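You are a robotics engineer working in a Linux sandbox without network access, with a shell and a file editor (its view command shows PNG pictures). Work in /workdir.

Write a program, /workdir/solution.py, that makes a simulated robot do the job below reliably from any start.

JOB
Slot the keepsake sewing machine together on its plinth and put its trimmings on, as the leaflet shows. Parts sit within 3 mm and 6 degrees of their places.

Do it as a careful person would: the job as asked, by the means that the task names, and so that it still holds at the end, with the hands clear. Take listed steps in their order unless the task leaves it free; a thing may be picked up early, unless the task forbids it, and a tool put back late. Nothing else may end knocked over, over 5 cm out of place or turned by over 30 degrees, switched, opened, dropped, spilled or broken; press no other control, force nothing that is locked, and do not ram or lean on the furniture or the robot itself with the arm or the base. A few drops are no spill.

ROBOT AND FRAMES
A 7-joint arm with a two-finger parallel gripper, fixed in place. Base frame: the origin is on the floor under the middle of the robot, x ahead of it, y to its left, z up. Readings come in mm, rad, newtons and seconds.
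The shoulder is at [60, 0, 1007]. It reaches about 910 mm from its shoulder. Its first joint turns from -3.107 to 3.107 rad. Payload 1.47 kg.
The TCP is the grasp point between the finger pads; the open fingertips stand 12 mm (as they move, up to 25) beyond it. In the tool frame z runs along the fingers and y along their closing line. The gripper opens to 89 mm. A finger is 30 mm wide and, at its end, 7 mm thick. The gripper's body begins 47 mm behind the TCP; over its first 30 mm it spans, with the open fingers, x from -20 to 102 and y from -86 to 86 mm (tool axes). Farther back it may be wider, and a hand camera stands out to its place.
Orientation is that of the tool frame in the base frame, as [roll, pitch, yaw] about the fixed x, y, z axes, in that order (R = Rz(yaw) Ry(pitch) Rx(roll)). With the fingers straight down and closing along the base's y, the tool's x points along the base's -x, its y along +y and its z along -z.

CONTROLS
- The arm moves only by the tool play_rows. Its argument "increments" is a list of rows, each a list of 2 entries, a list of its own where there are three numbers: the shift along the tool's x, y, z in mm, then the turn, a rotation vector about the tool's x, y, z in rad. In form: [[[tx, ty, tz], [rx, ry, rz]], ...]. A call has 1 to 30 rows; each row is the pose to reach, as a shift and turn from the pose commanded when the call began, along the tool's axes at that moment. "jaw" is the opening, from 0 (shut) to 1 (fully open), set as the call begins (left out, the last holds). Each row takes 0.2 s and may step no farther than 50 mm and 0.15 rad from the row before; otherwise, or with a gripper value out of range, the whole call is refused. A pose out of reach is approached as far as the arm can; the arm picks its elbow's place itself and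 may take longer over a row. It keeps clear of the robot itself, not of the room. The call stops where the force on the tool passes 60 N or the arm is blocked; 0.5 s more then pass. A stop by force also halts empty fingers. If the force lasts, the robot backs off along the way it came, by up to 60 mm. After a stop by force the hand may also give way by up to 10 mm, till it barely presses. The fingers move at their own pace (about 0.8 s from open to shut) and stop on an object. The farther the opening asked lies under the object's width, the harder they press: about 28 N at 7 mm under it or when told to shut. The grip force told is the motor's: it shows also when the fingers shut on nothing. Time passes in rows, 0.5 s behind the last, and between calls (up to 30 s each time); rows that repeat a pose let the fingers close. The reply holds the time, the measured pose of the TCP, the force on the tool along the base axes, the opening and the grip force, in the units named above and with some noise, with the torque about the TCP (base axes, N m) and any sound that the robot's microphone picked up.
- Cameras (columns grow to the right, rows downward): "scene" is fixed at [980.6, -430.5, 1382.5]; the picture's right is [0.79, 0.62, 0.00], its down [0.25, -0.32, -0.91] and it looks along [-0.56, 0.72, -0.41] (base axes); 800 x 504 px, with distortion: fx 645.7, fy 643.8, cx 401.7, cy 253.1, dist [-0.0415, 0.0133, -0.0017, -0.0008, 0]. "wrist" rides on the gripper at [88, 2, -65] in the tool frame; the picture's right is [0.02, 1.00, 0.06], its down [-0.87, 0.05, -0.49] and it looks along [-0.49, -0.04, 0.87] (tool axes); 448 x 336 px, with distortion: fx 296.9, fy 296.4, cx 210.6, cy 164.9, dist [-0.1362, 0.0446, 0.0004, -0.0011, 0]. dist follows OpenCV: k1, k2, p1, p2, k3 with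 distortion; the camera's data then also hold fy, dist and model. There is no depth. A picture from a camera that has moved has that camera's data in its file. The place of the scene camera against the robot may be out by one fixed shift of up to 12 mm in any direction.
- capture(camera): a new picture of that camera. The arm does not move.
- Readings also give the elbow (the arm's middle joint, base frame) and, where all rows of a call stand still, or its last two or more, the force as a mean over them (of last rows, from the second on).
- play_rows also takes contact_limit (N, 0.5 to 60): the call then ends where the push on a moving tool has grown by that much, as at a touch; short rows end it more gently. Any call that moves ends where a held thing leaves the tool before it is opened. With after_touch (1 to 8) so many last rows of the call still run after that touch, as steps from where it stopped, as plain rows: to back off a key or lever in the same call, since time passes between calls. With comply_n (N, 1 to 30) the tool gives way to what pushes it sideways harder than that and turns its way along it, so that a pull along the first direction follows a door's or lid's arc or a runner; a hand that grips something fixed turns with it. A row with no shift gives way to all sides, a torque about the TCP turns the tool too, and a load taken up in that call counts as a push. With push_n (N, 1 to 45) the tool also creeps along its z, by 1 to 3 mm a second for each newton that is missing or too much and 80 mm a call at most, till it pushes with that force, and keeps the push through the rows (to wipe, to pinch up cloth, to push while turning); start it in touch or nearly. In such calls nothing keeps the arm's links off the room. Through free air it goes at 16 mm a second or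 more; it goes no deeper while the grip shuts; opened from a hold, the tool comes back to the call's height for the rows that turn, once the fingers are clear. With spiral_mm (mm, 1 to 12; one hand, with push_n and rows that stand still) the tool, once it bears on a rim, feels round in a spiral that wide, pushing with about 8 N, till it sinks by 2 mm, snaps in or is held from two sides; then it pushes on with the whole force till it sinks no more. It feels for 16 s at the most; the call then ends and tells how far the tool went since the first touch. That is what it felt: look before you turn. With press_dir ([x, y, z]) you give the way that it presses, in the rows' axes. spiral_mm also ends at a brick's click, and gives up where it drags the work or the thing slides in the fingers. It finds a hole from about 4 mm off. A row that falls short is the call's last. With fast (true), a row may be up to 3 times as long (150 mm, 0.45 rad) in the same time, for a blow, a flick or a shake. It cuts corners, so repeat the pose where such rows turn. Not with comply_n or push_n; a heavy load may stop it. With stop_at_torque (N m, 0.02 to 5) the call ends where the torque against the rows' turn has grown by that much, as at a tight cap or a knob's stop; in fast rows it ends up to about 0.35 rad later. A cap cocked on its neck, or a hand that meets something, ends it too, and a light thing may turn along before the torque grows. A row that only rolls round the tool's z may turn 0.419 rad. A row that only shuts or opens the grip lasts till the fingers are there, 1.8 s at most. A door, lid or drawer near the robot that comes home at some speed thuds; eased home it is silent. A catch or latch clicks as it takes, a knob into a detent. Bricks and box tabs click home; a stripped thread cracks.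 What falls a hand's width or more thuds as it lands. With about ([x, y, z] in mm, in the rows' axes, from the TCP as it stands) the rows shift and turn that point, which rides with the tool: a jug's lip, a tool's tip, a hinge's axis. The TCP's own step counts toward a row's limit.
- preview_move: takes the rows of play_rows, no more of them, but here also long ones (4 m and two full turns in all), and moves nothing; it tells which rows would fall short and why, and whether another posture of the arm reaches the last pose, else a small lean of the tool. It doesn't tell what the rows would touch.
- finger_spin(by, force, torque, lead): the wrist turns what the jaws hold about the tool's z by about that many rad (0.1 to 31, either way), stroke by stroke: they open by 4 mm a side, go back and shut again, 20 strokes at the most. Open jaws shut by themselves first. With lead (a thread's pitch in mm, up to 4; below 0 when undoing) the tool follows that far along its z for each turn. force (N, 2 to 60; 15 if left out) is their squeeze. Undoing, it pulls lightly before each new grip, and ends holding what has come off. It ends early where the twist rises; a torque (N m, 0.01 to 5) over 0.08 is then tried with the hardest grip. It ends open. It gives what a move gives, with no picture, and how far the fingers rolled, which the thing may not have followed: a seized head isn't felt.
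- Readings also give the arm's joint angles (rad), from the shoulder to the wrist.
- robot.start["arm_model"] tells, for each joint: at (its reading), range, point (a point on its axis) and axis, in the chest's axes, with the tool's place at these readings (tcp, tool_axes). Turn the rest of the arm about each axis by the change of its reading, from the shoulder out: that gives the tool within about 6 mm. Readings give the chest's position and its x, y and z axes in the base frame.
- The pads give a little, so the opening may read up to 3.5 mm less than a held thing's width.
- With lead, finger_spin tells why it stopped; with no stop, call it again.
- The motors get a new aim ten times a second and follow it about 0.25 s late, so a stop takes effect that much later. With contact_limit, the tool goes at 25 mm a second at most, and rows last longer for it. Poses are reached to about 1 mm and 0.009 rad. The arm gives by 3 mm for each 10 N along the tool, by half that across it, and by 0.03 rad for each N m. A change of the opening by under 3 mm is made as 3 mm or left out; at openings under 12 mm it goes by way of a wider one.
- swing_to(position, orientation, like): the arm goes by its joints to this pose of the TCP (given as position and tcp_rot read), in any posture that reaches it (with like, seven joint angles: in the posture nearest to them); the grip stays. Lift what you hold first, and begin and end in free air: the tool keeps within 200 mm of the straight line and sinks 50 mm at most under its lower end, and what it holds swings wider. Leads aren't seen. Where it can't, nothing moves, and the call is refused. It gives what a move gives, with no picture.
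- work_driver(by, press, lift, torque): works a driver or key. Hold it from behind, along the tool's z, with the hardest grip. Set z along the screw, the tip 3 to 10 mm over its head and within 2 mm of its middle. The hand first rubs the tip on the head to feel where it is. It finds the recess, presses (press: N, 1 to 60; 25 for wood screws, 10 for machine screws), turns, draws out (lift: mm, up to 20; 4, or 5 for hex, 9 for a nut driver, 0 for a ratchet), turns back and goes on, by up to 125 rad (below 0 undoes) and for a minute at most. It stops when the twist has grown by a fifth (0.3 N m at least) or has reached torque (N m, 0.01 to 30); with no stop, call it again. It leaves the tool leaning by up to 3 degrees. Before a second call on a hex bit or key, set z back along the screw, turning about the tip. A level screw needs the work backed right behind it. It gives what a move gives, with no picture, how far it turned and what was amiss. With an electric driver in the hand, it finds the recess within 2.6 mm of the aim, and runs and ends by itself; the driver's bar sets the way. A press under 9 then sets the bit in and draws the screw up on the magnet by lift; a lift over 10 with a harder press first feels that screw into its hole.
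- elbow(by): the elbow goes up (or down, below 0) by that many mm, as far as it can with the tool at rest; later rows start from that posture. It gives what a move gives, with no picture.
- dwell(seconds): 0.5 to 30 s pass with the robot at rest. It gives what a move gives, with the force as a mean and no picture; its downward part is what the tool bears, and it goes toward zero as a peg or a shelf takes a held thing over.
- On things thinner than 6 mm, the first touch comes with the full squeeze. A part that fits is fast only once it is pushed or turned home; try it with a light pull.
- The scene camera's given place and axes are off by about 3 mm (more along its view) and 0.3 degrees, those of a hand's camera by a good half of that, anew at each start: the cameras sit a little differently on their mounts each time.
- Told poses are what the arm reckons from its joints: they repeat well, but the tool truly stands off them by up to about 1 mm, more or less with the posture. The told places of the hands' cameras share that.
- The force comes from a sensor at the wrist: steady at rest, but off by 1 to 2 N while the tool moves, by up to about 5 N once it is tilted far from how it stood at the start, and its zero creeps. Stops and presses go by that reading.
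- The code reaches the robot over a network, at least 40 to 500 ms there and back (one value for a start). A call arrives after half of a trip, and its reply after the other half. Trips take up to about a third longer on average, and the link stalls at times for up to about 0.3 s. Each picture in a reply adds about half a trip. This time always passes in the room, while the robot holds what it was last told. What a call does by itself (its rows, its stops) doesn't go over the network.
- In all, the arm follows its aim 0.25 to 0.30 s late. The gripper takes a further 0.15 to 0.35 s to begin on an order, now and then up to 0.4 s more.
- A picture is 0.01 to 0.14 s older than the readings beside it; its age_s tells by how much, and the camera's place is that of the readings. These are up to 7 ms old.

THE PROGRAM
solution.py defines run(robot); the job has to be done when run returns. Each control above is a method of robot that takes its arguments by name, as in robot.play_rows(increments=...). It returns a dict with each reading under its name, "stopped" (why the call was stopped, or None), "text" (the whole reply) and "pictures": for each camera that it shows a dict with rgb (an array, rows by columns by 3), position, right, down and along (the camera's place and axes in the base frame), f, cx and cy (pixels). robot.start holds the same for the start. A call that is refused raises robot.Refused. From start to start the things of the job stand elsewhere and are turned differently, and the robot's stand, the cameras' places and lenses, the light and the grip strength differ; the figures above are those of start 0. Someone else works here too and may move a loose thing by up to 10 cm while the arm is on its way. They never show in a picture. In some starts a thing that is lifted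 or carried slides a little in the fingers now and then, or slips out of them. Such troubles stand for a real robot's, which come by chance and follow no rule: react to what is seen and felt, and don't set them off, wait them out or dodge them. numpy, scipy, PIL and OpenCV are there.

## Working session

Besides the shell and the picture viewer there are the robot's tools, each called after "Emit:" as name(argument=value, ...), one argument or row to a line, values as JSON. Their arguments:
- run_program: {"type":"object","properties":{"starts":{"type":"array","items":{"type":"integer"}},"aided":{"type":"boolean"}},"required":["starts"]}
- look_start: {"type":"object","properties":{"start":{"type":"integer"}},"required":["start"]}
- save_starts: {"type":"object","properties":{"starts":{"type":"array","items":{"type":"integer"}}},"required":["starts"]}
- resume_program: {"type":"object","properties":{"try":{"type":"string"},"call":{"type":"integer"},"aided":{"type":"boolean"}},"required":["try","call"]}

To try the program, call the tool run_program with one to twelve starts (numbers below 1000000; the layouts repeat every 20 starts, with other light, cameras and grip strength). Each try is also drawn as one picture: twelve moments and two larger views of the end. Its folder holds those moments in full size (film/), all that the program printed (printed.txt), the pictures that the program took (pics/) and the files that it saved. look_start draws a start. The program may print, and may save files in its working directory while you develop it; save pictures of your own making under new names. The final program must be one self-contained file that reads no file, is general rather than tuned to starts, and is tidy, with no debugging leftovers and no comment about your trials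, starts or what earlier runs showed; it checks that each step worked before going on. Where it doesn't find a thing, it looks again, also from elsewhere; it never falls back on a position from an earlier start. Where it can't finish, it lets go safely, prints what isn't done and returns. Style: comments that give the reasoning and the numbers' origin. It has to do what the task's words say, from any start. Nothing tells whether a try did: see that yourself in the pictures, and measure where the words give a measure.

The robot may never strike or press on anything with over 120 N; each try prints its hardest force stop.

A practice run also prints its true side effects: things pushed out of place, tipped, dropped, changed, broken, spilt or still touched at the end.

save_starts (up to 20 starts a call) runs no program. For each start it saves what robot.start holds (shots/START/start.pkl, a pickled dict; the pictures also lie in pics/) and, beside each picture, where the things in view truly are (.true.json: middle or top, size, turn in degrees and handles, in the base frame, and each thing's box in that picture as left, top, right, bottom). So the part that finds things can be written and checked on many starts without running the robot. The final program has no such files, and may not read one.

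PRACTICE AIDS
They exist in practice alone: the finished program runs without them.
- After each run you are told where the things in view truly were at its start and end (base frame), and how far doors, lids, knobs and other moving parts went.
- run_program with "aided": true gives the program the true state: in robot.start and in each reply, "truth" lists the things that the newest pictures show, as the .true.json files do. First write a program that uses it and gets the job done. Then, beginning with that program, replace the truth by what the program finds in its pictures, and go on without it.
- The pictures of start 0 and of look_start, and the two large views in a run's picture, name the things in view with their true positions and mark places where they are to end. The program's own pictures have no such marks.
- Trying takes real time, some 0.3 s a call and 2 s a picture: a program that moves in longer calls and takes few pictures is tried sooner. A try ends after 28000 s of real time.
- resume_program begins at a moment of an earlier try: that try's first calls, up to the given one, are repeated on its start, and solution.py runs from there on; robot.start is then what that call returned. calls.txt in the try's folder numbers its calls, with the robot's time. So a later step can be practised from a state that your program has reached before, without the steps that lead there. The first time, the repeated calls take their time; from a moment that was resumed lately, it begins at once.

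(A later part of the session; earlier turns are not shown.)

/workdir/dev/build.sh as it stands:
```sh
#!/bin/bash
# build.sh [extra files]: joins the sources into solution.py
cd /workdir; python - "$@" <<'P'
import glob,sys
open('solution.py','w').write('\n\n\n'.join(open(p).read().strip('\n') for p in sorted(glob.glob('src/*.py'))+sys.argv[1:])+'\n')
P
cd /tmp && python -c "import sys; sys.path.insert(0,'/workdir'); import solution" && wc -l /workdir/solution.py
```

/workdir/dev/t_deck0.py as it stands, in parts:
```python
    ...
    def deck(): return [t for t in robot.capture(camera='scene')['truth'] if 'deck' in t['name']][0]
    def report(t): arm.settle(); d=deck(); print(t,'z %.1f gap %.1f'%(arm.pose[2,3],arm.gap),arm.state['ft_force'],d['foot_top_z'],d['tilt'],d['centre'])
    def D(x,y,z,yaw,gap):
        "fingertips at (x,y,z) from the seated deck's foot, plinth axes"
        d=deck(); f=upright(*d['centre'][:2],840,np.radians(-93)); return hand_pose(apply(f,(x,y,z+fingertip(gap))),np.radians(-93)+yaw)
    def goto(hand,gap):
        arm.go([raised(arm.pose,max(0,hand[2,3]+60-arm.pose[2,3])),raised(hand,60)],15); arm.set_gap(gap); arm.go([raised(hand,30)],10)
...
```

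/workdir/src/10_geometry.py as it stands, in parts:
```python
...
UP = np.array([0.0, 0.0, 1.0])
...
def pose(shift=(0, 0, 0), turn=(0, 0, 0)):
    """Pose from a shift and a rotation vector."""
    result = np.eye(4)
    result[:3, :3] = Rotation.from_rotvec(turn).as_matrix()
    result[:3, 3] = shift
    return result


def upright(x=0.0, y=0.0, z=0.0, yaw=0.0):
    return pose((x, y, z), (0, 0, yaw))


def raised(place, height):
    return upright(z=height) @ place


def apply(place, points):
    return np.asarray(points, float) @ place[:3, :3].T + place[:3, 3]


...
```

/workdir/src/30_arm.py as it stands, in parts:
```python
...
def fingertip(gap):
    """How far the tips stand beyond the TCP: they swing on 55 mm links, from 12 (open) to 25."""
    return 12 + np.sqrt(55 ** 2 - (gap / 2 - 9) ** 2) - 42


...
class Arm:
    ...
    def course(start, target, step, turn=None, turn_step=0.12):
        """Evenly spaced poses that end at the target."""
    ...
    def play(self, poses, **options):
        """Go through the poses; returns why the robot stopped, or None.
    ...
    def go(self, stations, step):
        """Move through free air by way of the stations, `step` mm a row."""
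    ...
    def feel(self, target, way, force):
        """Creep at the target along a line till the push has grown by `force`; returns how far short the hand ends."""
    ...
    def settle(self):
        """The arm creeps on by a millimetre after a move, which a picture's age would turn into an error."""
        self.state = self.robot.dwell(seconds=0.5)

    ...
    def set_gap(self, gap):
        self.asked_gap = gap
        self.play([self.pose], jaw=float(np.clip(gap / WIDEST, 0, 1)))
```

Emit:
resume_program(
  try="036_start214",
  call=447,
  aided=true,
)

```text
start 214: the program ran to its end; ended at 886 s after 134 calls; force stops 0; side effects: none; picture: runs/043_start214/film.png
truly, at the start (base frame, mm): slotted plinth middle [491.0, 361.0, 758.0], turned -93.0 degrees; machine side middle [317.0, 558.0, 798.0], turned -31.0 degrees; machine side middle [292.0, 517.0, 798.0], turned -31.0 degrees; pink head plate middle [223.0, 498.0, 769.0], turned 149.0 degrees; hand wheel middle [295.0, 455.0, 772.0], turned 149.0 degrees; heart sign middle [233.0, 432.0, 769.0], turned 149.0 degrees; spool deck middle [619.0, 326.0, 763.0], turned 73.0 degrees; yellow miniature spool middle [367.0, 306.0, 755.0], turned 75.0 degrees; purple miniature spool middle [540.0, 177.0, 755.0], turned 18.0 degrees; pink pincushion middle [372.0, 449.0, 758.0], turned -125.0 degrees; silver thimble middle [578.0, 243.0, 755.0], turned -146.0 degrees; grey rest middle [594.0, 325.0, 750.0], turned -77.0 degrees
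truly, at the end (base frame, mm): slotted plinth middle [490.0, 361.0, 758.0], turned -93.0 degrees; machine side middle [492.0, 354.0, 798.0], turned -93.0 degrees; machine side middle [515.0, 353.0, 798.0], turned -93.0 degrees; pink head plate middle [506.0, 404.0, 837.0], turned 177.0 degrees; hand wheel middle [500.0, 295.0, 830.0], turned 177.0 degrees; heart sign middle [233.0, 432.0, 769.0], turned 149.0 degrees; spool deck middle [502.0, 339.0, 854.0], turned 87.0 degrees; yellow miniature spool middle [367.0, 306.0, 755.0], turned 75.0 degrees; purple miniature spool middle [540.0, 177.0, 755.0], turned 18.0 degrees; pink pincushion middle [372.0, 449.0, 758.0], turned -125.0 degrees; silver thimble middle [578.0, 243.0, 755.0], turned -146.0 degrees; grey rest middle [593.0, 325.0, 750.0], turned -77.0 degrees; keepsake leaflet middle [549.0, 573.0, 897.0], turned -34.0 degrees; grey parts stand middle [272.0, 497.0, 752.0], turned -31.0 degrees
502.0, 337.0, 857.0]
level 2 z 874.5 gap 31.3 [0.3, 0.2, 0.1] [845.0, 867.0] 0 [501.0, 338.0, 856.0]
level 1 z 873.1 gap 31.3 [0.1, 0.1, -0.1] [844.0, 866.0] 1 [502.0, 337.0, 855.0]
level 0 z 872.2 gap 31.3 [0.1, 0.3, 0.3] [843.0, 865.0] 0 [502.0, 337.0, 854.0]
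level -1 z 872.2 gap 30.8 [0.1, -0.6, 2.6] [843.0, 865.0] 0 [502.0, 338.0, 854.0]
level -2 z 871.9 gap 31.5 [-0.3, -1.3, 4.7] [843.0, 864.0] 0 [503.0, 338.0, 854.0]
level -4 z 872.2 gap 31.5 [-0.4, -1.9, 10.5] [843.0, 864.0] 0 [503.0, 338.0, 854.0]
level -8 z 872.1 gap 31.5 [-0.5, -4.0, 21.5] [843.0, 864.0] 0 [505.0, 338.0, 854.0]
steady 10 z 871.9 gap 31.5 [0.1, -0.7, 10.2] [843.0, 864.0] 0 [503.0, 338.0, 854.0]
steady 20 z 872.1 gap 31.5 [-0.3, -2.8, 20.0] [843.0, 864.0] 0 [504.0, 339.0, 854.0]
  front first z 873.7 gap 31.5 [0.2, 0.6, 0.5] [842.0, 869.0] 7 [502.0, 339.0, 855.0]
  front first z 873.5 gap 31.5 [-0.1, -1.9, 13.5] [842.0, 869.0] 7 [504.0, 339.0, 855.0]
  front first z 871.9 gap 31.5 [-0.2, -2.4, 23.9] [843.0, 864.0] 0 [505.0, 339.0, 854.0]
  front first z 872.1 gap 31.5 [1.8, -1.8, 33.2] [842.0, 867.0] 4 [507.0, 339.0, 854.0]
front first z 871.9 gap 31.5 [0.0, -0.3, 2.7] [843.0, 864.0] 0 [503.0, 339.0, 854.0]
  rear first z 874.1 gap 31.5 [0.1, 1.5, 0.7] [843.0, 870.0] 7 [504.0, 337.0, 856.0]
  rear first z 872.6 gap 31.5 [0.4, 0.1, 12.0] [842.0, 868.0] 6 [506.0, 338.0, 855.0]
  rear first z 871.9 gap 31.5 [-0.2, -0.7, 21.3] [843.0, 864.0] 0 [504.0, 339.0, 854.0]
  rear first z 872.8 gap 31.5 [-0.1, -2.6, 33.5] [842.0, 868.0] 6 [502.0, 339.0, 855.0]
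rear first z 871.7 gap 31.5 [0.1, 0.7, 3.0] [843.0, 865.0] 0 [505.0, 339.0, 854.0]
  head first z 871.5 gap 31.5 [0.1, 1.7, 0.7] [840.0, 867.0] 7 [502.0, 340.0, 853.0]
  head first z 871.2 gap 31.5 [-0.3, -0.4, 10.1] [839.0, 867.0] 7 [504.0, 340.0, 853.0]
  head first z 871.7 gap 31.5 [-0.2, 0.8, 21.1] [842.0, 865.0] 1 [504.0, 339.0, 854.0]
  head first z 871.0 gap 31.5 [0.4, 0.2, 29.6] [839.0, 867.0] 7 [506.0, 337.0, 853.0]
head first z 872.2 gap 32.0 [-0.1, -0.2, 3.4] [842.0, 865.0] 2 [504.0, 338.0, 854.0]
  wheel first z 872.3 gap 31.5 [0.2, 0.5, 0.1] [840.0, 868.0] 8 [502.0, 336.0, 854.0]
  wheel first z 871.8 gap 31.5 [-0.2, -0.9, 10.9] [839.0, 867.0] 8 [504.0, 336.0, 853.0]
  wheel first z 872.1 gap 31.5 [-0.4, -2.7, 20.5] [842.0, 865.0] 2 [504.0, 339.0, 854.0]
  wheel first z 870.7 gap 31.5 [-0.5, -3.0, 29.3] [839.0, 866.0] 6 [505.0, 341.0, 853.0]
wheel first z 871.8 gap 31.5 [-0.1, 2.2, 1.8] [843.0, 865.0] 0 [503.0, 339.0, 854.0]
```

```bash
cd /workdir; grep -n -i "deck" runs/020_start94/dbg.txt | cut -c1-220 | head -70; cat dev/harness.py | head -120
```

```text
11:      spool deck err[-0.3 -0.4 -1.4] t14/14 
27:  [e10 p20] track spool deck True 0.66 err[-0.  -0.4 -0.6] t14/14
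59:  [e36 p34] track spool deck True 0.67 err[-0.1 -0.4 -0.5] t15/14
80:  [e54 p45] track spool deck True 0.67 err[-0.1 -0.4 -1. ] t14/14
99:  [e72 p56] track spool deck True 0.66 err[-0.  -0.4 -0.8] t14/14
153:  [e118 p94] track spool deck True 0.69 err[-0.2 -0.3 -1.6] t14/14
180:  [e141 p113] track spool deck True 0.72 err[-0.2 -0.5 -2.1] t13/14
201:== spool deck t=865 real=1295 [ 0.2  0.3 -0.1  2.3  1.3  1.  -2.4]
202:  [e159 p124] transfer spool deck -> plinth cost 0.3 w33 open43 lean 0.14 room 4.0
203:  [e161 p126] track spool deck True 0.75 err[-0.7 -0.1 -1.6] t14/14
217:  [e172 p135] identify spool deck [613. 326. 759.] 0.73 [0.76, 0.05, 0.09, 0.73] err[-0.6 -0.3 -0.5] t16/16 (103s)
218:  [e171 p135] hunt spool deck err[-0.6 -0.3 -0.5] t16/16 (137s)
219:  [e173 p135] transfer spool deck -> plinth cost 0.3 w33 open43 lean 0.16 room 3.9
220:  [e175 p137] track spool deck True 0.75 err[ 0.  -0.5 -1.7] t16/16
291:  [e223 p188] identify spool deck [361. 347. 759.] 0.72 [0.34, 0.34, 0.05, 0.72] err[-0.2 -0.4  0.2] t1/0
292:  [e222 p188] hunt spool deck err[-0.2 -0.4 -0.9] t0/0 (11s)
293:  [e224 p188] transfer spool deck -> plinth cost 0.0 w33 open43 lean 0.00 room 4.0
294:  [e226 p190] track spool deck True 0.68 err[ 0.7 -0.3 -1. ] t0/0
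308:  SETBACK the spool deck does not sit right
318:  [e237 p206] take_stock lost: spool deck (61s)
319:  [e247 p209] identify spool deck [504. 340. 759.] 0.52 [0.2, 0.09, 0.07, 0.52] err[-1.  -0.5 -0.6] t5/5 (19s)
320:  [e246 p209] hunt spool deck err[-1.  -0.5 -0.6] t5/5 (41s)
323:  [e250 p209] transfer spool deck -> plinth cost 0.2 w33 open43 lean 0.08 room 4.0
324:  [e252 p211] track spool deck True 0.59 err[ 0.7 -0.4 -3. ] t6/5
335:  SETBACK the spool deck does not sit right
346:  [e261 p225] take_stock lost: spool deck (57s)
348:  [e271 p228] identify spool deck [504. 341. 759.] 0.53 [0.12, 0.1, 0.12, 0.53] err[-0.7 -0.8 -0.9] t0/0
349:  [e270 p228] hunt spool deck err[-0.7 -0.8 -0.9] t0/0 (22s)
352:  [e274 p228] transfer spool deck -> plinth cost 0.0 w33 open43 lean 0.00 room 4.0
353:  [e276 p230] track spool deck True 0.61 err[ 0.6 -0.3 -2.6] t0/0
367:  SETBACK the spool deck does not sit right
378:  [e287 p246] take_stock lost: spool deck (64s)
379:  [e297 p249] identify spool deck [504. 341. 759.] 0.60 [0.25, 0.11, 0.03, 0.6] err[ -0.8  -0.4 -17.9] t179/0 (27s)
380:  [e296 p249] hunt spool deck err[ -0.8  -0.4 -17.9] t179/0 (47s)
381:  [e298 p249] transfer spool deck -> plinth None
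382:  [e299 p249] transfer spool deck -> table None
383:  [e300 p249] transfer spool deck -> table None
384:  [e301 p249] transfer spool deck -> table None
385:  [e302 p249] transfer spool deck -> table None
386:  [e303 p249] transfer spool deck -> table cost 5.9 w52 open58 lean 0.32 room 2.4 (14s)
387:  [e305 p251] track spool deck True 0.71 err[  2.3   0.3 -20. ] t179/0
392:  [e309 p258] identify spool deck [380. 315. 759.] 0.67 [0.51, 0.51, 0.08, 0.67] err[-1.3 -0.8  1. ] t2/0
393:  [e308 p258] hunt spool deck err[-1.3 -0.8 -0.9] t0/0 (9s)
394:  [e310 p258] transfer spool deck -> plinth cost 0.0 w33 open43 lean 0.00 room 4.0
395:  [e312 p260] track spool deck True 0.56 err[ 0.2 -1.3 -1.8] t0/0
462:     TRUTH moved spool deck [ 5.  0. -4.] tilt 0

# ===== development harness (not part of the final program) =====
import pickle, time, traceback, types
_f=open('dbg.txt','w'); _log=[]; _truth={}; _t0=time.time(); _run=run; _job=[]; _events=[]
np.set_printoptions(precision=2,suppress=True,linewidth=200)
def dbg(*a): print(*a,file=_f,flush=True)
_KEY={'side':'machine side','yellow spool':'yellow mini','purple spool':'purple mini','rest':'grey rest','leaflet':'keepsake'}
class _Robot:
    def __init__(s,r): s.r=r; s.start=r.start; s.Refused=r.Refused; s.last=r.start; _log.append(('start',r.start))
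    def __getattr__(s,n):
        def call(**k):
            rep=getattr(s.r,n)(**k)
            if n=='capture': _log.append(('p%d'%len(_log),{**s.last,**rep})); _moved(rep)
            else:
                s.last=rep
                odd=[l for l in rep['text'].split('\n') if l.startswith(('heard','out of reach'))]
                if n=='swing_to' or odd or rep['stopped'] and 'as was asked' not in rep['stopped']: dbg('     !',n,odd,rep['stopped'],'z=%.0f'%rep['position'][2])
            return rep
        return call
def _moved(rep):
    for t in rep.get('truth',[]):
        n=t['name']
        if 'side' in n or _cur and _KEY.get(_cur[0],_cur[0]) in n: _truth[n]=t['centre']; continue
        if n in _truth and norm(np.subtract(_truth[n],t['centre']))>2.5: dbg('     TRUTH moved',n,np.subtract(t['centre'],_truth[n]),'tilt',t['tilt']); _truth[n]=t['centre']
        _truth.setdefault(n,t['centre'])
_cur=[]
def _err(b,back=1):
    ts=[t for _,r in _log[-back:] for t in r.get('truth',[]) if _KEY.get(b.name,b.name) in t['name']]
    if b.pose is None: return 'NONE'
    if not ts: return '@%s t%.0f'%(b.middle.round(),np.degrees(tilt_of(b.pose)))
    t=min(ts[::-1],key=lambda t:norm(t['centre']-b.middle)); return 'err%s t%.0f/%d'%((b.middle-t['centre']).round(1),np.degrees(tilt_of(b.pose)),t['tilt'])
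def _snap(tag,**k):
    b=_job[0].bench
    _events.append(dict(tag=tag,n=len(_log),level=b.level,scale=b.plinth.scale,fix={n:c.fix for n,c in b.cameras.items()},held=_job[0].held,state={k:v for k,v in b.arm.state.items() if k!='pictures'},
        poses=[t.pose for t in [b.plinth,b.stand,b.rest]+b.parts],leaflets=[(l.pose,l.scale) for l in b.leaflets],paper=b.cameras['wrist'].paper,rest=b.rest.scale,bare=b.bare and (b.bare[0][0,0],np.packbits(b.bare[1])) if tag in ('transfer','hunt') else None,built=[b.parts.index(p) for p in b.machine[1:]],**k))
def _wrap(cls,name,after=None):
    old=getattr(cls,name)
    def new(s,*a,**k):
        b=_job[0].bench; t=time.time()
        _snap(name,args=[b.parts.index(x) if isinstance(x,Part) and x in b.parts else [v.n for v in x] if isinstance(x,list) and x and isinstance(x[0],View) else tuple(x) if isinstance(x,Grip) else x if isinstance(x,np.ndarray) else None for x in a])
        e=len(_events)-1; r=old(s,*a,**k)
        if after: dbg('  [e%d p%d] %s'%(e,len(_log)-1,name),*after(s,r,*a),*(['(%.0fs)'%(time.time()-t)] if time.time()-t>8 else []))
        return r
    setattr(cls,name,new)
_view=Bench.view
def _v(s,*a): v=_view(s,*a); v.n=len(_log)-1; return v
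Bench.view=_v
_sup=[]; _support=support; _best=best_fit; _fits=[]
def support(*a): r=_support(*a); _sup.append(round(float(r),2)); return r
def best_fit(*a,**k): r=_best(*a,**k); _fits.append((r[0],round(float(r[1]),2))); return r
def _rel(a,b): d=b@inv(a); return np.r_[(b-a)[:3,3],np.degrees(turn_of(d))].round(1)
_wrap(Bench,'survey',lambda s,r:['level %.1f scale %.3f'%(s.level,s.plinth.scale),[f[1] for f in _fits if f[1]>.2],_err(s.leaflets[0],99)]+['\n      %s %s'%(b.name,_err(b,99)) for b in [s.plinth,s.stand,s.rest]+s.parts])
_wrap(Bench,'track',lambda s,r,t,v:[t.name,r,_fits[-1][1],_err(t,len(v))])
_wrap(Bench,'track_machine',lambda s,r,v:[r,_sup[-1],_rel(_events[-1]['poses'][0],s.plinth.pose)[[0,1,2,5]],_err(s.plinth,len(v))])
_wrap(Bench,'find_machine',lambda s,r,v:[_fits[-1][1],_err(s.plinth,len(v))])
_wrap(Bench,'hunt',lambda s,r,p,near,v:[p.name,_err(p,3)])
_wrap(Bench,'identify',lambda s,r,p,v,c:[p.name,c.round(),'%.2f'%r[1],[f[1] for f in _fits[-4:]],r[0] and _err(r[0],3)])
_wrap(Bench,'take_stock',lambda s,r,n:['lost:']+[t.name for t in [s.stand,s.rest]+s.parts if t.pose is None])
_wrap(Planner,'transfer',lambda s,r,t,*a:[s.part.name,'->',t.base.name]+([None] if r is None else ['cost %.1f w%.0f open%d lean %.2f room %.1f'%(r[0].cost,r[0].width,r[0].opening,np.pi-tilt_of(r[1]@r[0].pose),s.room(r[1]@r[0].pose,r[0].opening))]))
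_wrap(Job,'pick',lambda s,r,p,g:['gap',s.arm.gap])
_wrap(Job,'check_hold',lambda s,r,p,v:['SLID' if _events[-1]['held'] is not s.held else '',[f[1] for f in _fits[-2:]],_rel(_events[-1]['held'],inv(s.arm.pose)@_fits[-1][0].pose)[[0,1,2,4]],_err(p,len(v))])
_wrap(Job,'sits',lambda s,r,p,v:[r,_fits[-1][1],_rel(p.pose,_fits[-1][0].pose),_err(p,len(v))])
_feel=Arm.feel; _fl=[]
def _f2(s,t,way,force):
    r=_feel(s,t,way,force); _fl.append((round(float(r)-4,1),np.round(s.state['ft_force']).astype(int).tolist()))
    if force in(3,4,5) and r>1.2: dbg('     feel',force,'short %.1f'%r,s.state['ft_force'])
    return r
Arm.feel=_f2
_press=Job.press
def _p2(s,home,*a):
    _fl.clear(); r=_press(s,home,*a); dbg('     press %.1f'%r,*_fl); return r
Job.press=_p2
_fit=Job.fit
def _fit2(s,p): _cur[:]=[p.name]; dbg('==',p.name,'t=%.0f real=%.0f'%(s.arm.state['time_s'],time.time()-_t0),np.round(s.arm.state['joint angles'],1)); return _fit(s,p)
Job.fit=_fit2
def _sb(s,*a): Exception.__init__(s,*a); dbg('  SETBACK',*a)
Setback.__init__=_sb
_init=Job.__init__
def _i(s,r): _job.append(s); _init(s,r)
Job.__init__=_i
def run(robot):
    r=_Robot(robot)
    try:
        _run(r)
        b=_job[0].bench; dbg('END t=%.0f real=%.0f built %d'%(b.arm.state['time_s'],time.time()-_t0,len(b.machine)-1))
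    except Exception: dbg('CRASH',traceback.format_exc()); raise
    finally: pickle.dump(_log,open('log.pkl','wb')); pickle.dump(_events,open('events.pkl','wb'))
```

```bash
cd /workdir && sed -n '295,309p;324,336p;353,367p;395,470p' runs/020_start94/dbg.txt | grep -v "track_machine" | cut -c1-150; for d in runs/*/dbg.txt; do s=$(basename $(dirname $d)); n=${s##*start}; sc=$(grep -o "scale [0-9.]*" $d | head -1); awk -v s="$s" -v l=$((n%20)) -v sc="$sc" '/^== spool deck/{f=1;next} /^== /{f=0} f&&/press/{p=p" "$2} END{if(p)print l, s, sc, p}' $d; done | sort -n | cut -c1-110 | awk '$2>"016"'
```

```text
  [e225 p190] pick gap 31.6 (9s)
  [e227 p192] check_hold  [0.43, 0.47] [-2.4 -0.3  2.3 -1.6] err[ 0.1  0.3 -0.8] t0/0
  [e229 p194] check_hold  [0.51, 0.54] [-2.4 -0.2  2.  -1.3] err[ 0.3  0.5 -1. ] t0/0
     press 2.8 (2.9, [0, -1, 0]) (2.5, [0, -1, 1])
  [e231 p196] check_hold  [0.54, 0.55] [-1.5 -0.2  1.1 -0.4] err[-0.2  0.3 -1.4] t0/0
     press 2.8 (2.9, [0, -1, 1]) (2.8, [0, -1, 1])
  [e233 p198] sits False 0.59 [  1.5   0.3   0.3  -0.6   8.8 179.8] err[-0.3 -1.6 -3.5] t0/5
  [e235 p200] sits False 0.52 [ -1.    0.1   2.6  -0.7   5.8 179.7] err[-0.3 -1.6 -3.5] t0/5
  SETBACK the spool deck does not sit right
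     ! play_rows ['out of reach, approached as far as the arm can: row 5 (row 5: the arm is stretched; short by 4.0 mm and 0.0 rad)'] None z=993
  [e252 p211] track spool deck True 0.59 err[ 0.7 -0.4 -3. ] t6/5
  [e251 p211] pick gap 31.2 (19s)
  [e253 p213] check_hold  [0.44, 0.49] [-1.9 -0.1  0.9 -1.5] err[ 1.1 -0.3 -2.9] t0/0
  [e255 p215] check_hold  [0.49, 0.52] [-2.2 -0.1  1.4 -1.4] err[ 1.2 -0.4 -2.8] t0/1
     press 1.1 (1.8, [0, 0, 2])
  [e257 p217] sits False 0.61 [  2.7  -0.6   0.2  -1.9   0.2 179.9] err[-0.5 -0.3 -4.6] t0/0
  [e259 p219] sits False 0.52 [ -0.2  -0.1   4.   -0.6  -2.1 179.5] err[-0.5 -0.3 -4.6] t0/0
  SETBACK the spool deck does not sit right
     ! play_rows ['out of reach, approached as far as the arm can: row 5 (row 5: the arm is stretched; short by 6.0 mm and 0.0 rad)'] None z=991
  [e276 p230] track spool deck True 0.61 err[ 0.6 -0.3 -2.6] t0/0
  [e275 p230] pick gap 31.2 (11s)
  [e277 p232] check_hold SLID [0.41, 0.48] [-3.  -0.1  2.  -2.1] err[ 3.4 -0.8 -4.8] t2/0
  [e279 p234] check_hold  [0.52, 0.52] [ 0.1 -0.1  0.4  0. ] err[ 3.6 -0.3 -4.5] t0/2
     press 2.4 (2.5, [1, 0, 0]) (2.2, [0, 0, 1])
  [e281 p236] check_hold  [0.5, 0.54] [-0.  -0.1  0.1 -1.4] err[ 3.4 -0.1 -4.2] t0/1
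     press 2.4 (2.3, [0, -1, 2]) (2.4, [0, 0, 2])
  [e283 p238] sits False 0.64 [  -1.8   -2.2    2.6    2.4    0.  -180. ] err[ 3.6  2.2 -6.3] t0/0
  [e285 p240] sits False 0.59 [ -4.4  -1.8   6.3   0.1  -1.3 179.7] err[ 3.6  2.2 -6.3] t0/0
  SETBACK the spool deck does not sit right
  [e312 p260] track spool deck True 0.56 err[ 0.2 -1.3 -1.8] t0/0
  [e311 p260] pick gap 31.2 (11s)
  [e313 p262] check_hold  [0.43, 0.46] [-1.8 -0.1  1.4 -1.6] err[ 1.   0.3 -2.1] t0/0
  [e315 p264] check_hold  [0.48, 0.51] [-2.2 -0.3  2.1 -1.7] err[ 0.6  0.2 -2.6] t0/0
     press 2.0 (2.5, [0, 0, 0]) (2.0, [0, 1, 0])
  [e317 p266] check_hold  [0.54, 0.54] [-1.  -0.2  0.5 -0.1] err[ 1.6  0.2 -2.7] t0/1
     press 2.0 (3.9, [0, 0, -1]) (1.7, [0, 0, 0]) (2.2, [0, 0, 0])
  [e319 p268] sits True 0.6 [ 2.1 -0.1  0.3  0.1 -1.2 -0. ] err[ 0.4 -0.1 -4.6] t0/0
== yellow spool t=1772 real=2378 [ 0.3  0.4  0.4  1.8 -0.2  1.  -2.3]
  [e321 p268] transfer yellow spool -> plinth cost 0.0 w17 open27 lean 0.00 room 4.0
  [e323 p270] track yellow spool True 0.6 err[-0.2 -0.3 -0.2] t0/0
  [e322 p270] pick gap 17.2 (10s)
  [e324 p272] check_hold  [0.45, 0.47] [-1.  -0.1  0.6 -0. ] err[-0.2  0.2 -1. ] t0/0
  [e326 p274] check_hold  [0.4, 0.42] [-1.  -0.1  0.7  0. ] err[ 0.2  0.3 -1.1] t0/0
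     press 1.5 (1.5, [0, 0, 0]) (1.6, [0, 0, 0])
  [e328 p276] sits False 0.45 [   0.8    0.6    0.4   -1.9   -6.9 -134.8] err[-0.  -2.8 -1.6] t0/5
  [e330 p278] sits False 0.54 [  -0.1    1.4    2.4   -2.7   -5.8 -134.8] err[-0.  -2.8 -1.6] t0/5
  SETBACK the yellow spool does not sit right
     ! play_rows ['out of reach, approached as far as the arm can: row 5 (row 5: the arm is stretched; short by 5.0 mm and 0.0 rad)'] None z=996
  SETBACK the arm fell short
  [e334 p284] track parts stand True 0.72 err[ 0.3 -0.3 -0.7] t0/0
  [e335 p284] track purple spool True 0.55 err[ 0.2 -0.4 -0.2] t0/0
  [e336 p284] track thimble True 0.43 err[ 0.2 -0.4 -2.1] t0/0
  [e337 p284] track pincushion True 0.54 err[-0.2 -0.6  0.2] t0/0
  [e338 p284] track heart sign True 0.57 err[-0.3 -0.1 -0.9] t0/0
  [e339 p284] track rest True 0.67 err[-0.  -0.3 -1.5] t0/0
  [e332 p284] take_stock lost: yellow spool (24s)
  [e341 p287] identify yellow spool [504. 355. 759.] 0.51 [0.12, 0.11, 0.13, 0.51] err[ 0.1 -0.5  0. ] t6/5
  [e340 p287] hunt yellow spool err[ 0.1 -0.5  0. ] t6/5 (17s)
  [e342 p287] sits False 0.5 [ -0.1   0.1  -0.    0.1  -8.3 -91.9] err[ 0.1 -0.5  0. ] t6/5
  [e344 p287] transfer yellow spool -> plinth cost 0.2 w17 open27 lean 0.10 room 4.0
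  [e346 p289] track yellow spool True 0.57 err[-0.2 -0.  -1. ] t4/5
  [e345 p289] pick gap 17.6 (14s)
  [e347 p291] check_hold  [0.49, 0.49] [-0.   0.1 -0.2 -0. ] err[-1.2  0.9 -1.5] t0/3
  [e349 p293] check_hold  [0.43, 0.43] [-1.  -0.   0.4 -0. ] err[-0.8  0.7 -1.5] t0/3
     press 18.0 (18.0, [0, 0, 2]) (18.0, [0, 0, 1])
  [e351 p295] check_hold  [0.43, 0.44] [-0.1 -0.  -0.3 -0. ] err[-1.2  0.2 -1.1] t0/3
     press 18.1 (18.1, [0, 0, 2]) (18.1, [0, 1, 2])
  [e353 p297] check_hold  [0.44, 0.43] [-0.  0.  0. -0.] err[-0.5  0.7 -1.3] t0/3
     press 1.2 (1.4, [0, 0, 0]) (1.4, [0, 0, 0])
  [e355 p299] sits True 0.48 [-0.2  1.1  1.2 -2.6  2.2  0. ] err[-1.5 -0.9 -1.9] t0/5
== purple spool t=1939 real=2535 [ 1.   0.4 -0.3  1.7  0.1  1.1  1.4]
  [e357 p299] transfer purple spool -> plinth cost 0.0 w17 open27 lean 0.00 room 4.0
  [e359 p301] track purple spool True 0.52 err[-0.5  0.4 -0.9] t0/0
  [e358 p301] pick gap 17.2 (9s)
  [e360 p303] check_hold  [0.37, 0.42] [ 1.   0.  -0.7  0. ] err[-0.3  0.9 -1.3] t0/1
  [e362 p305] check_hold  [0.4, 0.42] [ 1.  -0.  -1.2  0. ] err[-0.5  1.1 -1.8] t0/0
     press 16.6 (19.0, [0, 0, -1]) (16.8, [0, 0, 1]) (16.6, [1, 0, 1])
     TRUTH moved pink head plate [3. 2. 0.] tilt 0
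     TRUTH moved hand wheel [3. 2. 0.] tilt 0
     TRUTH moved spool deck [ 5.  0. -4.] tilt 0
     TRUTH moved yellow miniature spool [ 3. -2. -1.] tilt 0
  [e364 p307] check_hold  [0.41, 0.41] [ 0.9 -0.1 -1.   0. ] err[-0.5  1.  -1.2] t0/0
     press -0.8 (-0.8, [1, 1, 0])
  [e366 p309] sits True 0.52 [ 0.2  0.6 -0.1  3.1  0.6 -0. ] err[-0.5 -0.  -0.4] t0/0
== thimble t=1986 real=2591 [ 1.   0.3 -0.4  1.8  0.2  1.   1.8]
  [e368 p309] transfer thimble -> plinth cost 0.6 w17 open27 lean 0.00 room 4.0 (17s)
0 017_start40 scale 0.974  0.2
0 018_start80 scale 0.975  -0.3
0 032_start120 scale 0.975  -0.5
1 018_start81 scale 0.958  -1.2
1 034_start121 scale 0.959  -0.8
2 017_start62 scale 0.954  0.1
2 020_start82 scale 0.953  6.3 6.7 6.2 6.4 6.3 6.5 6.4 6.9 6.5 6.5 6.4 6.6 6.4 6.2 6.5 6.3 6.0 6.1 6.2 6.5 6.3
2 033_start142 scale 0.953  -0.0
3 017_start63 scale 0.928  -0.2
3 018_start83 scale 0.927  -0.5
3 033_start123 scale 0.926  -0.3
4 017_start64 scale 0.934  0.1
4 018_start84 scale 0.932  -0.9
4 020_start104 scale 0.933  -1.4
4 034_start144 scale 0.935  0.2
5 016_start45 scale 0.933  0.2
5 017_start65 scale 0.931  -0.8
5 020_start105 scale 0.932  -0.1 -0.8 -0.3
5 032_start125 scale 0.932  -0.5
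5 034_start145 scale 0.935  0.0
6 018_start86 scale 0.969  -1.2 -0.5
6 025_start106 scale 0.968  -0.0 -0.1 0.2 -0.4 0.8 -0.0 0.4 3.8 5.1 -0.9 0.6 0.3 -1.0 0.0
6 026_start126 scale 0.967  0.2 -0.2 -0.4 -0.6 3.7 -0.1 -0.1 -0.2 -0.6 -0.2 -0.1 0.1 -0.1 -0.0 -0.3 -0.0 -0.3 
6 032_start146 scale 0.969  -0.4
6 033_start166 scale 0.967  0.4
7 016_start47 scale 0.959  -0.0
7 020_start87 scale 0.960  -0.3
7 033_start127 scale 0.955  -0.4
8 018_start88 scale 0.980  0.4
8 025_start108 scale 0.979  -0.4
8 026_start128 scale 0.980  0.0 0.1 -1.0 -0.1 -0.8 -0.4 -0.6 -0.4 -0.8 -0.1 -0.6 -0.2 -0.4 0.2 -0.2 -0.2 -0.5 
8 032_start148 scale 0.982  -0.4
9 018_start89 scale 0.964  -0.3
9 033_start129 scale 0.965  -0.7
10 018_start90 scale 0.969  -0.5
10 033_start130 scale 0.969  0.6
11 016_start51 scale 0.956  0.3
11 033_start131 scale 0.952  2.6 5.4 -1.1
12 020_start92 scale 0.942  -0.4
12 034_start132 scale 0.944  -0.4
13 016_start53 scale 0.981  -0.3
13 020_start93 scale 0.982  0.1
13 034_start133 scale 0.981  -0.2
14 016_start54 scale 0.968  -1.4 -0.1
14 020_start94 scale 0.968  5.2 5.0 5.5 4.7 5.0 5.5 4.9 5.7 5.3 4.7 5.3 4.9 5.5 5.5 5.5 5.3 4.6 5.6 5.3 5.5 5.
14 026_start114 scale 0.967  -0.3
14 034_start134 scale 0.967  -0.7
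15 017_start55 scale 0.941  -0.2 -0.4 -1.2
15 020_start95 scale 0.941  -0.3
15 026_start115 scale 0.942  -0.5
15 034_start135 scale 0.941  -0.1
16 018_start96 scale 0.934  -0.5
16 026_start116 scale 0.935  -0.2 0.2 0.4 0.4 0.4 0.2 -0.2 0.0 -0.1 0.2 -0.1 -0.1 -0.7 -0.6 -0.6 0.2 -0.2 0.2
16 032_start136 scale 0.933  -0.2
17 018_start97 scale 0.978  -0.3
17 026_start117 scale 0.977  -0.1 0.7 0.1 0.8 -0.3 0.4 0.1 0.5 -0.1 0.5 -0.2 0.8 -0.5 0.6 -0.2 0.3 -0.4 0.6 -0
17 032_start137 scale 0.978  0.0
18 018_start98 scale 0.961  0.2
18 026_start118 scale 0.962  -0.4
18 034_start138 scale 0.960  5.0 4.9 5.1 4.8 4.9 5.1 5.1 5.2 5.1 4.6 5.0 4.7 4.8 4.9 4.8 5.1 4.9 4.8 4.7 5.1 4
19 017_start59 scale 0.946  -0.3
19 020_start99 scale 0.944  0.1
19 026_start119 scale 0.956  0.1 1.8 -0.1 -2.3 -0.9 1.4 -0.1 0.6 -0.2 1.3 -0.4 -1.1 -0.4
19 032_start139 scale 0.946  -0.3
```

```bash
cd /workdir && cat > dev/t_deck.py <<'EOF'
def trial():
    h=D(0,0,3,np.pi/2,43); goto(h,43); arm.feel(raised(h,-3),UP,3)
    arm.go([raised(arm.pose,1.5)],3); arm.set_gap(0); arm.settle()
    h0=arm.pose; c=apply(h0,(0,0,fingertip(32)+4)); X,Y=upright(yaw=np.radians(-93))[:3,:2].T
    def done(t):
        report(t); d=deck(); return d['centre'][2]<852 and d['tilt']<3
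    def move(p): arm.play(arm.course(arm.pose,p,2,None,0.04))
    for y in (23.2,-23.2):
        m=pose(y*Y)@h0; move(raised(arm.pose,9)); move(raised(m,9)); move(raised(m,5)); arm.feel(raised(m,-8),UP,6); report('single')
    move(raised(arm.pose,9)); move(raised(h0,9)); move(raised(h0,5)); arm.feel(raised(h0,-8),UP,6)
    if done('back'): return
    for a in (5,-5):
        h1=raised(arm.pose,h0[2,3]+0.7-arm.pose[2,3]); move(h1); move(pose(a*X)@h1); report('dragged'); move(pose(-0.2*a*X)@arm.pose); arm.feel(raised(arm.pose,-10),UP,10)
        if done('after drag'): return
    arm.set_gap(43); arm.go([raised(arm.pose,50)],8)
    for x in (-14.5,14.5,-14.5,14.5):
        h=D(x,0,24,np.pi/2,0); goto(h,0); arm.feel(raised(h,-12),UP,10)
        if done('seesaw'): break
    arm.go([raised(arm.pose,50)],8)
EOF
dev/build.sh dev/t_deck0.py dev/t_deck.py
```

```text
2075 /workdir/solution.py
```

Emit:
resume_program(
  try="036_start214",
  call=447,
  aided=true,
)

```text
start 214: the program ran to its end; ended at 848 s after 82 calls; force stops 0; side effects: none; picture: runs/044_start214/film.png
truly, at the start (base frame, mm): slotted plinth middle [491.0, 361.0, 758.0], turned -93.0 degrees; machine side middle [317.0, 558.0, 798.0], turned -31.0 degrees; machine side middle [292.0, 517.0, 798.0], turned -31.0 degrees; pink head plate middle [223.0, 498.0, 769.0], turned 149.0 degrees; hand wheel middle [295.0, 455.0, 772.0], turned 149.0 degrees; heart sign middle [233.0, 432.0, 769.0], turned 149.0 degrees; spool deck middle [619.0, 326.0, 763.0], turned 73.0 degrees; yellow miniature spool middle [367.0, 306.0, 755.0], turned 75.0 degrees; purple miniature spool middle [540.0, 177.0, 755.0], turned 18.0 degrees; pink pincushion middle [372.0, 449.0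, 758.0], turned -125.0 degrees; silver thimble middle [578.0, 243.0, 755.0], turned -146.0 degrees; grey rest middle [594.0, 325.0, 750.0], turned -77.0 degrees
truly, at the end (base frame, mm): slotted plinth middle [490.0, 361.0, 758.0], turned -93.0 degrees; machine side middle [492.0, 354.0, 798.0], turned -93.0 degrees; machine side middle [515.0, 353.0, 798.0], turned -93.0 degrees; pink head plate middle [506.0, 405.0, 837.0], turned 177.0 degrees; hand wheel middle [500.0, 296.0, 830.0], turned 177.0 degrees; heart sign middle [233.0, 432.0, 769.0], turned 149.0 degrees; spool deck middle [503.0, 340.0, 853.0], turned 87.0 degrees; yellow miniature spool middle [367.0, 306.0, 755.0], turned 75.0 degrees; purple miniature spool middle [540.0, 177.0, 755.0], turned 18.0 degrees; pink pincushion middle [372.0, 449.0, 758.0], turned -125.0 degrees; silver thimble middle [578.0, 243.0, 755.0], turned -146.0 degrees; grey rest middle [593.0, 325.0, 750.0], turned -77.0 degrees; keepsake leaflet middle [549.0, 573.0, 897.0], turned -34.0 degrees; grey parts stand middle [272.0, 497.0, 752.0], turned -31.0 degrees
single z 871.9 gap 32.0 [0.1, 0.3, -0.1] [843.0, 865.0] 0 [526.0, 336.0, 854.0]
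single z 871.8 gap 32.0 [0.1, -0.1, 0.4] [843.0, 864.0] 0 [479.0, 339.0, 854.0]
back z 871.8 gap 32.0 [0.0, 0.5, 0.1] [843.0, 864.0] 0 [502.0, 337.0, 854.0]
dragged z 874.5 gap 32.0 [0.5, 2.2, 2.6] [845.0, 867.0] 0 [502.0, 332.0, 856.0]
after drag z 872.1 gap 32.0 [0.2, 0.6, 0.5] [843.0, 864.0] 0 [503.0, 335.0, 854.0]
dragged z 874.1 gap 32.0 [0.0, -1.5, 2.5] [845.0, 866.0] 0 [504.0, 341.0, 856.0]
after drag z 872.6 gap 32.0 [0.2, -0.5, 0.5] [844.0, 865.0] 0 [505.0, 340.0, 854.0]
seesaw z 886.2 gap 0.0 [0.5, -0.3, 2.6] [840.0, 866.0] 6 [502.0, 341.0, 853.0]
seesaw z 889.0 gap 0.0 [0.3, 1.3, 2.2] [840.0, 866.0] 5 [502.0, 340.0, 853.0]
seesaw z 886.2 gap 0.0 [0.2, 1.1, 2.4] [840.0, 866.0] 5 [503.0, 341.0, 853.0]
seesaw z 889.0 gap 0.0 [0.2, 1.2, 2.1] [840.0, 866.0] 5 [503.0, 340.0, 853.0]
```

```bash
cd /workdir && cat > dev/t_deck.py <<'EOF'
def trial():
    def done(t):
        report(t); d=deck(); return d['centre'][2]<852 and d['tilt']<3
    for x,fs in ((-14.5,(10,)),(14.5,(15,20,25,30,37,45))):
        h=D(x,0,24,np.pi/2,0); goto(h,0); arm.feel(raised(h,-12),UP,5)
        for f in fs:
            arm.play([arm.pose]*8,push_n=f)
            if done('seesaw %d'%f): break
    arm.go([raised(arm.pose,50)],8)
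EOF
dev/build.sh dev/t_deck0.py dev/t_deck.py
```

```text
2065 /workdir/solution.py
```

Emit:
resume_program(
  try="036_start214",
  call=447,
  aided=true,
)

```text
start 214: the program crashed; ended at 754 s after 13 calls; force stops 0; side effects: none; picture: runs/045_start214/film.png
truly, at the start (base frame, mm): slotted plinth middle [491.0, 361.0, 758.0], turned -93.0 degrees; machine side middle [317.0, 558.0, 798.0], turned -31.0 degrees; machine side middle [292.0, 517.0, 798.0], turned -31.0 degrees; pink head plate middle [223.0, 498.0, 769.0], turned 149.0 degrees; hand wheel middle [295.0, 455.0, 772.0], turned 149.0 degrees; heart sign middle [233.0, 432.0, 769.0], turned 149.0 degrees; spool deck middle [619.0, 326.0, 763.0], turned 73.0 degrees; yellow miniature spool middle [367.0, 306.0, 755.0], turned 75.0 degrees; purple miniature spool middle [540.0, 177.0, 755.0], turned 18.0 degrees; pink pincushion middle [372.0, 449.0, 758.0], turned -125.0 degrees; silver thimble middle [578.0, 243.0, 755.0], turned -146.0 degrees; grey rest middle [594.0, 325.0, 750.0], turned -77.0 degrees
truly, at the end (base frame, mm): slotted plinth middle [489.0, 359.0, 758.0], turned -93.0 degrees; machine side middle [491.0, 353.0, 798.0], turned -93.0 degrees; machine side middle [514.0, 351.0, 798.0], turned -93.0 degrees; pink head plate middle [505.0, 403.0, 837.0], turned 177.0 degrees; hand wheel middle [499.0, 294.0, 830.0], turned 177.0 degrees; heart sign middle [233.0, 432.0, 769.0], turned 149.0 degrees; spool deck middle [502.0, 339.0, 853.0], turned 87.0 degrees; yellow miniature spool middle [367.0, 306.0, 755.0], turned 75.0 degrees; purple miniature spool middle [540.0, 177.0, 755.0], turned 18.0 degrees; pink pincushion middle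 [372.0, 449.0, 758.0], turned -125.0 degrees; silver thimble middle [578.0, 243.0, 755.0], turned -146.0 degrees; grey rest middle [593.0, 325.0, 750.0], turned -77.0 degrees; keepsake leaflet middle [549.0, 573.0, 897.0], turned -34.0 degrees; grey parts stand middle [272.0, 497.0, 752.0], turned -31.0 degrees
seesaw 10 z 885.7 gap 0.0 [-0.3, -1.9, 9.7] [839.0, 866.0] 6 [504.0, 339.0, 853.0]
Traceback (most recent call last):
  File "solution.py", line 2054, in run
    rob=robot; trial()
               ~~~~~^^
  File "solution.py", line 2061, in trial
    h=D(x,0,24,np.pi/2,0); goto(h,0); arm.feel(raised(h,-12),UP,5)
                           ~~~~^^^^^
  File "solution.py", line 2048, in goto
    arm.go([raised(arm.pose,max(0,hand[2,3]+60-arm.pose[2,3])),raised(hand,60)],15); arm.set_gap(gap); arm.go([raised(hand,30)],10)
    ~~~~~~^^^^^^^^^^^^^^^^^^^^^^^^^^^^^^^^^^^^^^^^^^^^^^^^^^^^^^^^^^^^^^^^^^^^^^^^^
  File "solution.py", line 1028, in go
    raise OutOfReach("the arm fell short")
<run_path>.OutOfReach: the arm fell short
```

```bash
cd /workdir && cat > dev/t_deck.py <<'EOF'
def trial():
    def done(t):
        report(t); d=deck(); return d['centre'][2]<852 and d['tilt']<3
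    for x,fs in ((-14.5,(10,)),(14.5,(15,20,25,30,37,45))):
        h=D(x,0,24,np.pi/2,0); goto(h,0); arm.feel(raised(h,-12),UP,5)
        for f in fs:
            arm.play([arm.pose]*8,push_n=f)
            if done('seesaw %d'%f): break
        arm.play(arm.course(arm.pose,raised(arm.pose,45),8))
    arm.go([raised(arm.pose,50)],8)
EOF
dev/build.sh dev/t_deck0.py dev/t_deck.py
```

```text
2066 /workdir/solution.py
```

Emit:
resume_program(
  try="036_start214",
  call=447,
  aided=true,
)

```text
start 214: the program ran to its end; ended at 792 s after 43 calls; force stops 0; side effects: none; picture: runs/046_start214/film.png
truly, at the start (base frame, mm): slotted plinth middle [491.0, 361.0, 758.0], turned -93.0 degrees; machine side middle [317.0, 558.0, 798.0], turned -31.0 degrees; machine side middle [292.0, 517.0, 798.0], turned -31.0 degrees; pink head plate middle [223.0, 498.0, 769.0], turned 149.0 degrees; hand wheel middle [295.0, 455.0, 772.0], turned 149.0 degrees; heart sign middle [233.0, 432.0, 769.0], turned 149.0 degrees; spool deck middle [619.0, 326.0, 763.0], turned 73.0 degrees; yellow miniature spool middle [367.0, 306.0, 755.0], turned 75.0 degrees; purple miniature spool middle [540.0, 177.0, 755.0], turned 18.0 degrees; pink pincushion middle [372.0, 449.0, 758.0], turned -125.0 degrees; silver thimble middle [578.0, 243.0, 755.0], turned -146.0 degrees; grey rest middle [594.0, 325.0, 750.0], turned -77.0 degrees
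truly, at the end (base frame, mm): slotted plinth middle [492.0, 363.0, 758.0], turned -93.0 degrees; machine side middle [493.0, 356.0, 798.0], turned -93.0 degrees; machine side middle [516.0, 355.0, 798.0], turned -93.0 degrees; pink head plate middle [507.0, 407.0, 837.0], turned 177.0 degrees; hand wheel middle [502.0, 298.0, 830.0], turned 177.0 degrees; heart sign middle [233.0, 432.0, 769.0], turned 149.0 degrees; spool deck middle [504.0, 342.0, 853.0], turned 87.0 degrees; yellow miniature spool middle [367.0, 306.0, 755.0], turned 75.0 degrees; purple miniature spool middle [540.0, 177.0, 755.0], turned 18.0 degrees; pink pincushion middle [372.0, 449.0, 758.0], turned -125.0 degrees; silver thimble middle [578.0, 243.0, 755.0], turned -146.0 degrees; grey rest middle [593.0, 325.0, 750.0], turned -77.0 degrees; keepsake leaflet middle [549.0, 573.0, 897.0], turned -34.0 degrees; grey parts stand middle [272.0, 497.0, 752.0], turned -31.0 degrees
seesaw 10 z 885.7 gap 0.0 [-0.3, -1.6, 9.7] [839.0, 866.0] 6 [504.0, 339.0, 853.0]
seesaw 15 z 888.6 gap 0.0 [-0.3, -2.7, 15.0] [840.0, 866.0] 5 [506.0, 339.0, 853.0]
seesaw 20 z 888.4 gap 0.0 [-0.5, -3.1, 19.1] [839.0, 866.0] 5 [507.0, 339.0, 853.0]
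seesaw 25 z 888.1 gap 0.0 [-2.0, -5.3, 26.1] [839.0, 866.0] 5 [508.0, 339.0, 853.0]
seesaw 30 z 888.2 gap 0.0 [-2.0, -4.1, 28.3] [839.0, 866.0] 5 [508.0, 340.0, 853.0]
seesaw 37 z 888.0 gap 0.0 [-5.8, -6.8, 37.7] [839.0, 866.0] 5 [509.0, 341.0, 853.0]
seesaw 45 z 888.1 gap 0.0 [-6.5, -7.5, 44.4] [839.0, 866.0] 5 [510.0, 342.0, 852.0]
```

```bash
cd /workdir; cat > dev/t_deck.py <<'EOF'
def trial():
    h=D(0,0,3,np.pi/2,43); goto(h,43); arm.feel(raised(h,-3),UP,3)
    arm.go([raised(arm.pose,1.5)],3); arm.set_gap(0); arm.settle()
    h0=arm.pose; c=apply(h0,(0,0,fingertip(32)+4)); X,Y=upright(yaw=np.radians(-93))[:3,:2].T
    def done(t):
        report(t); d=deck(); return d['centre'][2]<852 and d['tilt']<3
    def move(p): arm.play(arm.course(arm.pose,p,2,None,0.04))
    for off in (0,1,-1,0.5,-0.5):
        m=pose(off*X)@h0; move(raised(arm.pose,7)); move(raised(m,8)); move(raised(m,5)); arm.feel(raised(m,-12),UP,14); report('pushed %g'%off)
        arm.set_gap(37); report('  open'); h1=raised(arm.pose,1)
        for a in (3.5,-3.5):
            arm.go([pose(a*X)@h1],1); report('  nudged')
        arm.go([h1],2); arm.feel(raised(h1,-8),UP,3); arm.go([raised(arm.pose,1.5)],3); arm.set_gap(0); report('  regrip')
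        h0=raised(arm.pose,h0[2,3]-arm.pose[2,3])
    arm.set_gap(43); arm.go([raised(arm.pose,50)],8)
EOF
dev/build.sh dev/t_deck0.py dev/t_deck.py
```

```text
2071 /workdir/solution.py
```

Emit:
resume_program(
  try="036_start214",
  call=447,
  aided=true,
)

```text
start 214: the program ran to its end; ended at 874 s after 117 calls; force stops 0; side effects: none; picture: runs/047_start214/film.png
truly, at the start (base frame, mm): slotted plinth middle [491.0, 361.0, 758.0], turned -93.0 degrees; machine side middle [317.0, 558.0, 798.0], turned -31.0 degrees; machine side middle [292.0, 517.0, 798.0], turned -31.0 degrees; pink head plate middle [223.0, 498.0, 769.0], turned 149.0 degrees; hand wheel middle [295.0, 455.0, 772.0], turned 149.0 degrees; heart sign middle [233.0, 432.0, 769.0], turned 149.0 degrees; spool deck middle [619.0, 326.0, 763.0], turned 73.0 degrees; yellow miniature spool middle [367.0, 306.0, 755.0], turned 75.0 degrees; purple miniature spool middle [540.0, 177.0, 755.0], turned 18.0 degrees; pink pincushion middle [372.0, 449.0, 758.0], turned -125.0 degrees; silver thimble middle [578.0, 243.0, 755.0], turned -146.0 degrees; grey rest middle [594.0, 325.0, 750.0], turned -77.0 degrees
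truly, at the end (base frame, mm): slotted plinth middle [490.0, 362.0, 758.0], turned -93.0 degrees; machine side middle [491.0, 355.0, 798.0], turned -93.0 degrees; machine side middle [515.0, 354.0, 798.0], turned -93.0 degrees; pink head plate middle [505.0, 406.0, 837.0], turned 177.0 degrees; hand wheel middle [500.0, 297.0, 830.0], turned 177.0 degrees; heart sign middle [233.0, 432.0, 769.0], turned 149.0 degrees; spool deck middle [502.0, 339.0, 853.0], turned 87.0 degrees; yellow miniature spool middle [367.0, 306.0, 755.0], turned 75.0 degrees; purple miniature spool middle [540.0, 177.0, 755.0], turned 18.0 degrees; pink pincushion middle [372.0, 449.0, 758.0], turned -125.0 degrees; silver thimble middle [578.0, 243.0, 755.0], turned -146.0 degrees; grey rest middle [593.0, 325.0, 750.0], turned -77.0 degrees; keepsake leaflet middle [549.0, 573.0, 897.0], turned -34.0 degrees; grey parts stand middle [272.0, 497.0, 752.0], turned -31.0 degrees
pushed 0 z 872.8 gap 32.0 [0.0, 0.3, 0.1] [843.0, 865.0] 1 [505.0, 338.0, 854.0]
  open z 872.8 gap 36.3 [-0.1, 0.3, -0.1] [843.0, 865.0] 1 [505.0, 338.0, 854.0]
  nudged z 873.5 gap 36.3 [0.0, 0.1, -0.1] [840.0, 866.0] 4 [504.0, 337.0, 853.0]
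  nudged z 873.9 gap 36.8 [0.1, -0.7, 0.5] [841.0, 866.0] 4 [504.0, 338.0, 854.0]
  regrip z 873.6 gap 32.9 [0.2, 0.1, 0.1] [840.0, 866.0] 5 [502.0, 339.0, 853.0]
pushed 1 z 873.9 gap 32.9 [0.2, 1.3, 0.6] [840.0, 866.0] 5 [502.0, 338.0, 853.0]
  open z 872.8 gap 37.3 [0.2, 0.4, 0.0] [840.0, 866.0] 5 [502.0, 338.0, 853.0]
  nudged z 874.3 gap 37.3 [0.3, 1.4, 0.8] [840.0, 867.0] 6 [502.0, 337.0, 853.0]
  nudged z 873.8 gap 37.3 [0.1, 0.2, -0.1] [840.0, 866.0] 5 [502.0, 338.0, 853.0]
  regrip z 874.0 gap 32.9 [0.4, 1.5, 1.3] [840.0, 867.0] 6 [502.0, 337.0, 853.0]
pushed -1 z 873.5 gap 32.9 [0.2, 0.2, -0.1] [840.0, 866.0] 5 [502.0, 338.0, 853.0]
  open z 873.5 gap 37.3 [0.1, 0.4, -0.1] [840.0, 866.0] 5 [502.0, 338.0, 853.0]
  nudged z 874.3 gap 37.3 [0.2, 0.9, 0.2] [840.0, 867.0] 7 [502.0, 338.0, 853.0]
  nudged z 874.3 gap 37.3 [0.2, -0.1, 0.2] [840.0, 866.0] 5 [502.0, 339.0, 853.0]
  regrip z 873.6 gap 32.9 [0.2, 0.5, 0.3] [840.0, 866.0] 6 [502.0, 338.0, 853.0]
pushed 0.5 z 873.7 gap 32.9 [0.1, 1.0, 0.5] [840.0, 866.0] 5 [503.0, 338.0, 853.0]
  open z 872.7 gap 37.3 [0.1, 0.3, -0.1] [840.0, 866.0] 6 [502.0, 339.0, 853.0]
  nudged z 874.1 gap 37.3 [0.2, 1.0, 0.1] [840.0, 867.0] 7 [502.0, 337.0, 853.0]
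  nudged z 874.0 gap 37.3 [0.2, -0.1, 0.5] [840.0, 866.0] 5 [503.0, 339.0, 853.0]
  regrip z 873.7 gap 32.9 [0.1, 0.5, 0.2] [840.0, 866.0] 6 [502.0, 338.0, 853.0]
pushed -0.5 z 873.6 gap 32.4 [0.1, 0.5, 0.5] [840.0, 866.0] 5 [506.0, 339.0, 853.0]
  open z 873.6 gap 37.3 [0.1, 0.5, 0.1] [840.0, 866.0] 5 [502.0, 339.0, 853.0]
  nudged z 874.9 gap 37.3 [0.2, 0.9, 0.4] [840.0, 867.0] 6 [502.0, 338.0, 853.0]
  nudged z 873.6 gap 37.3 [0.1, -0.1, 0.6] [840.0, 866.0] 5 [502.0, 339.0, 853.0]
  regrip z 873.5 gap 32.9 [0.2, 0.5, 0.3] [840.0, 866.0] 6 [502.0, 339.0, 853.0]
```

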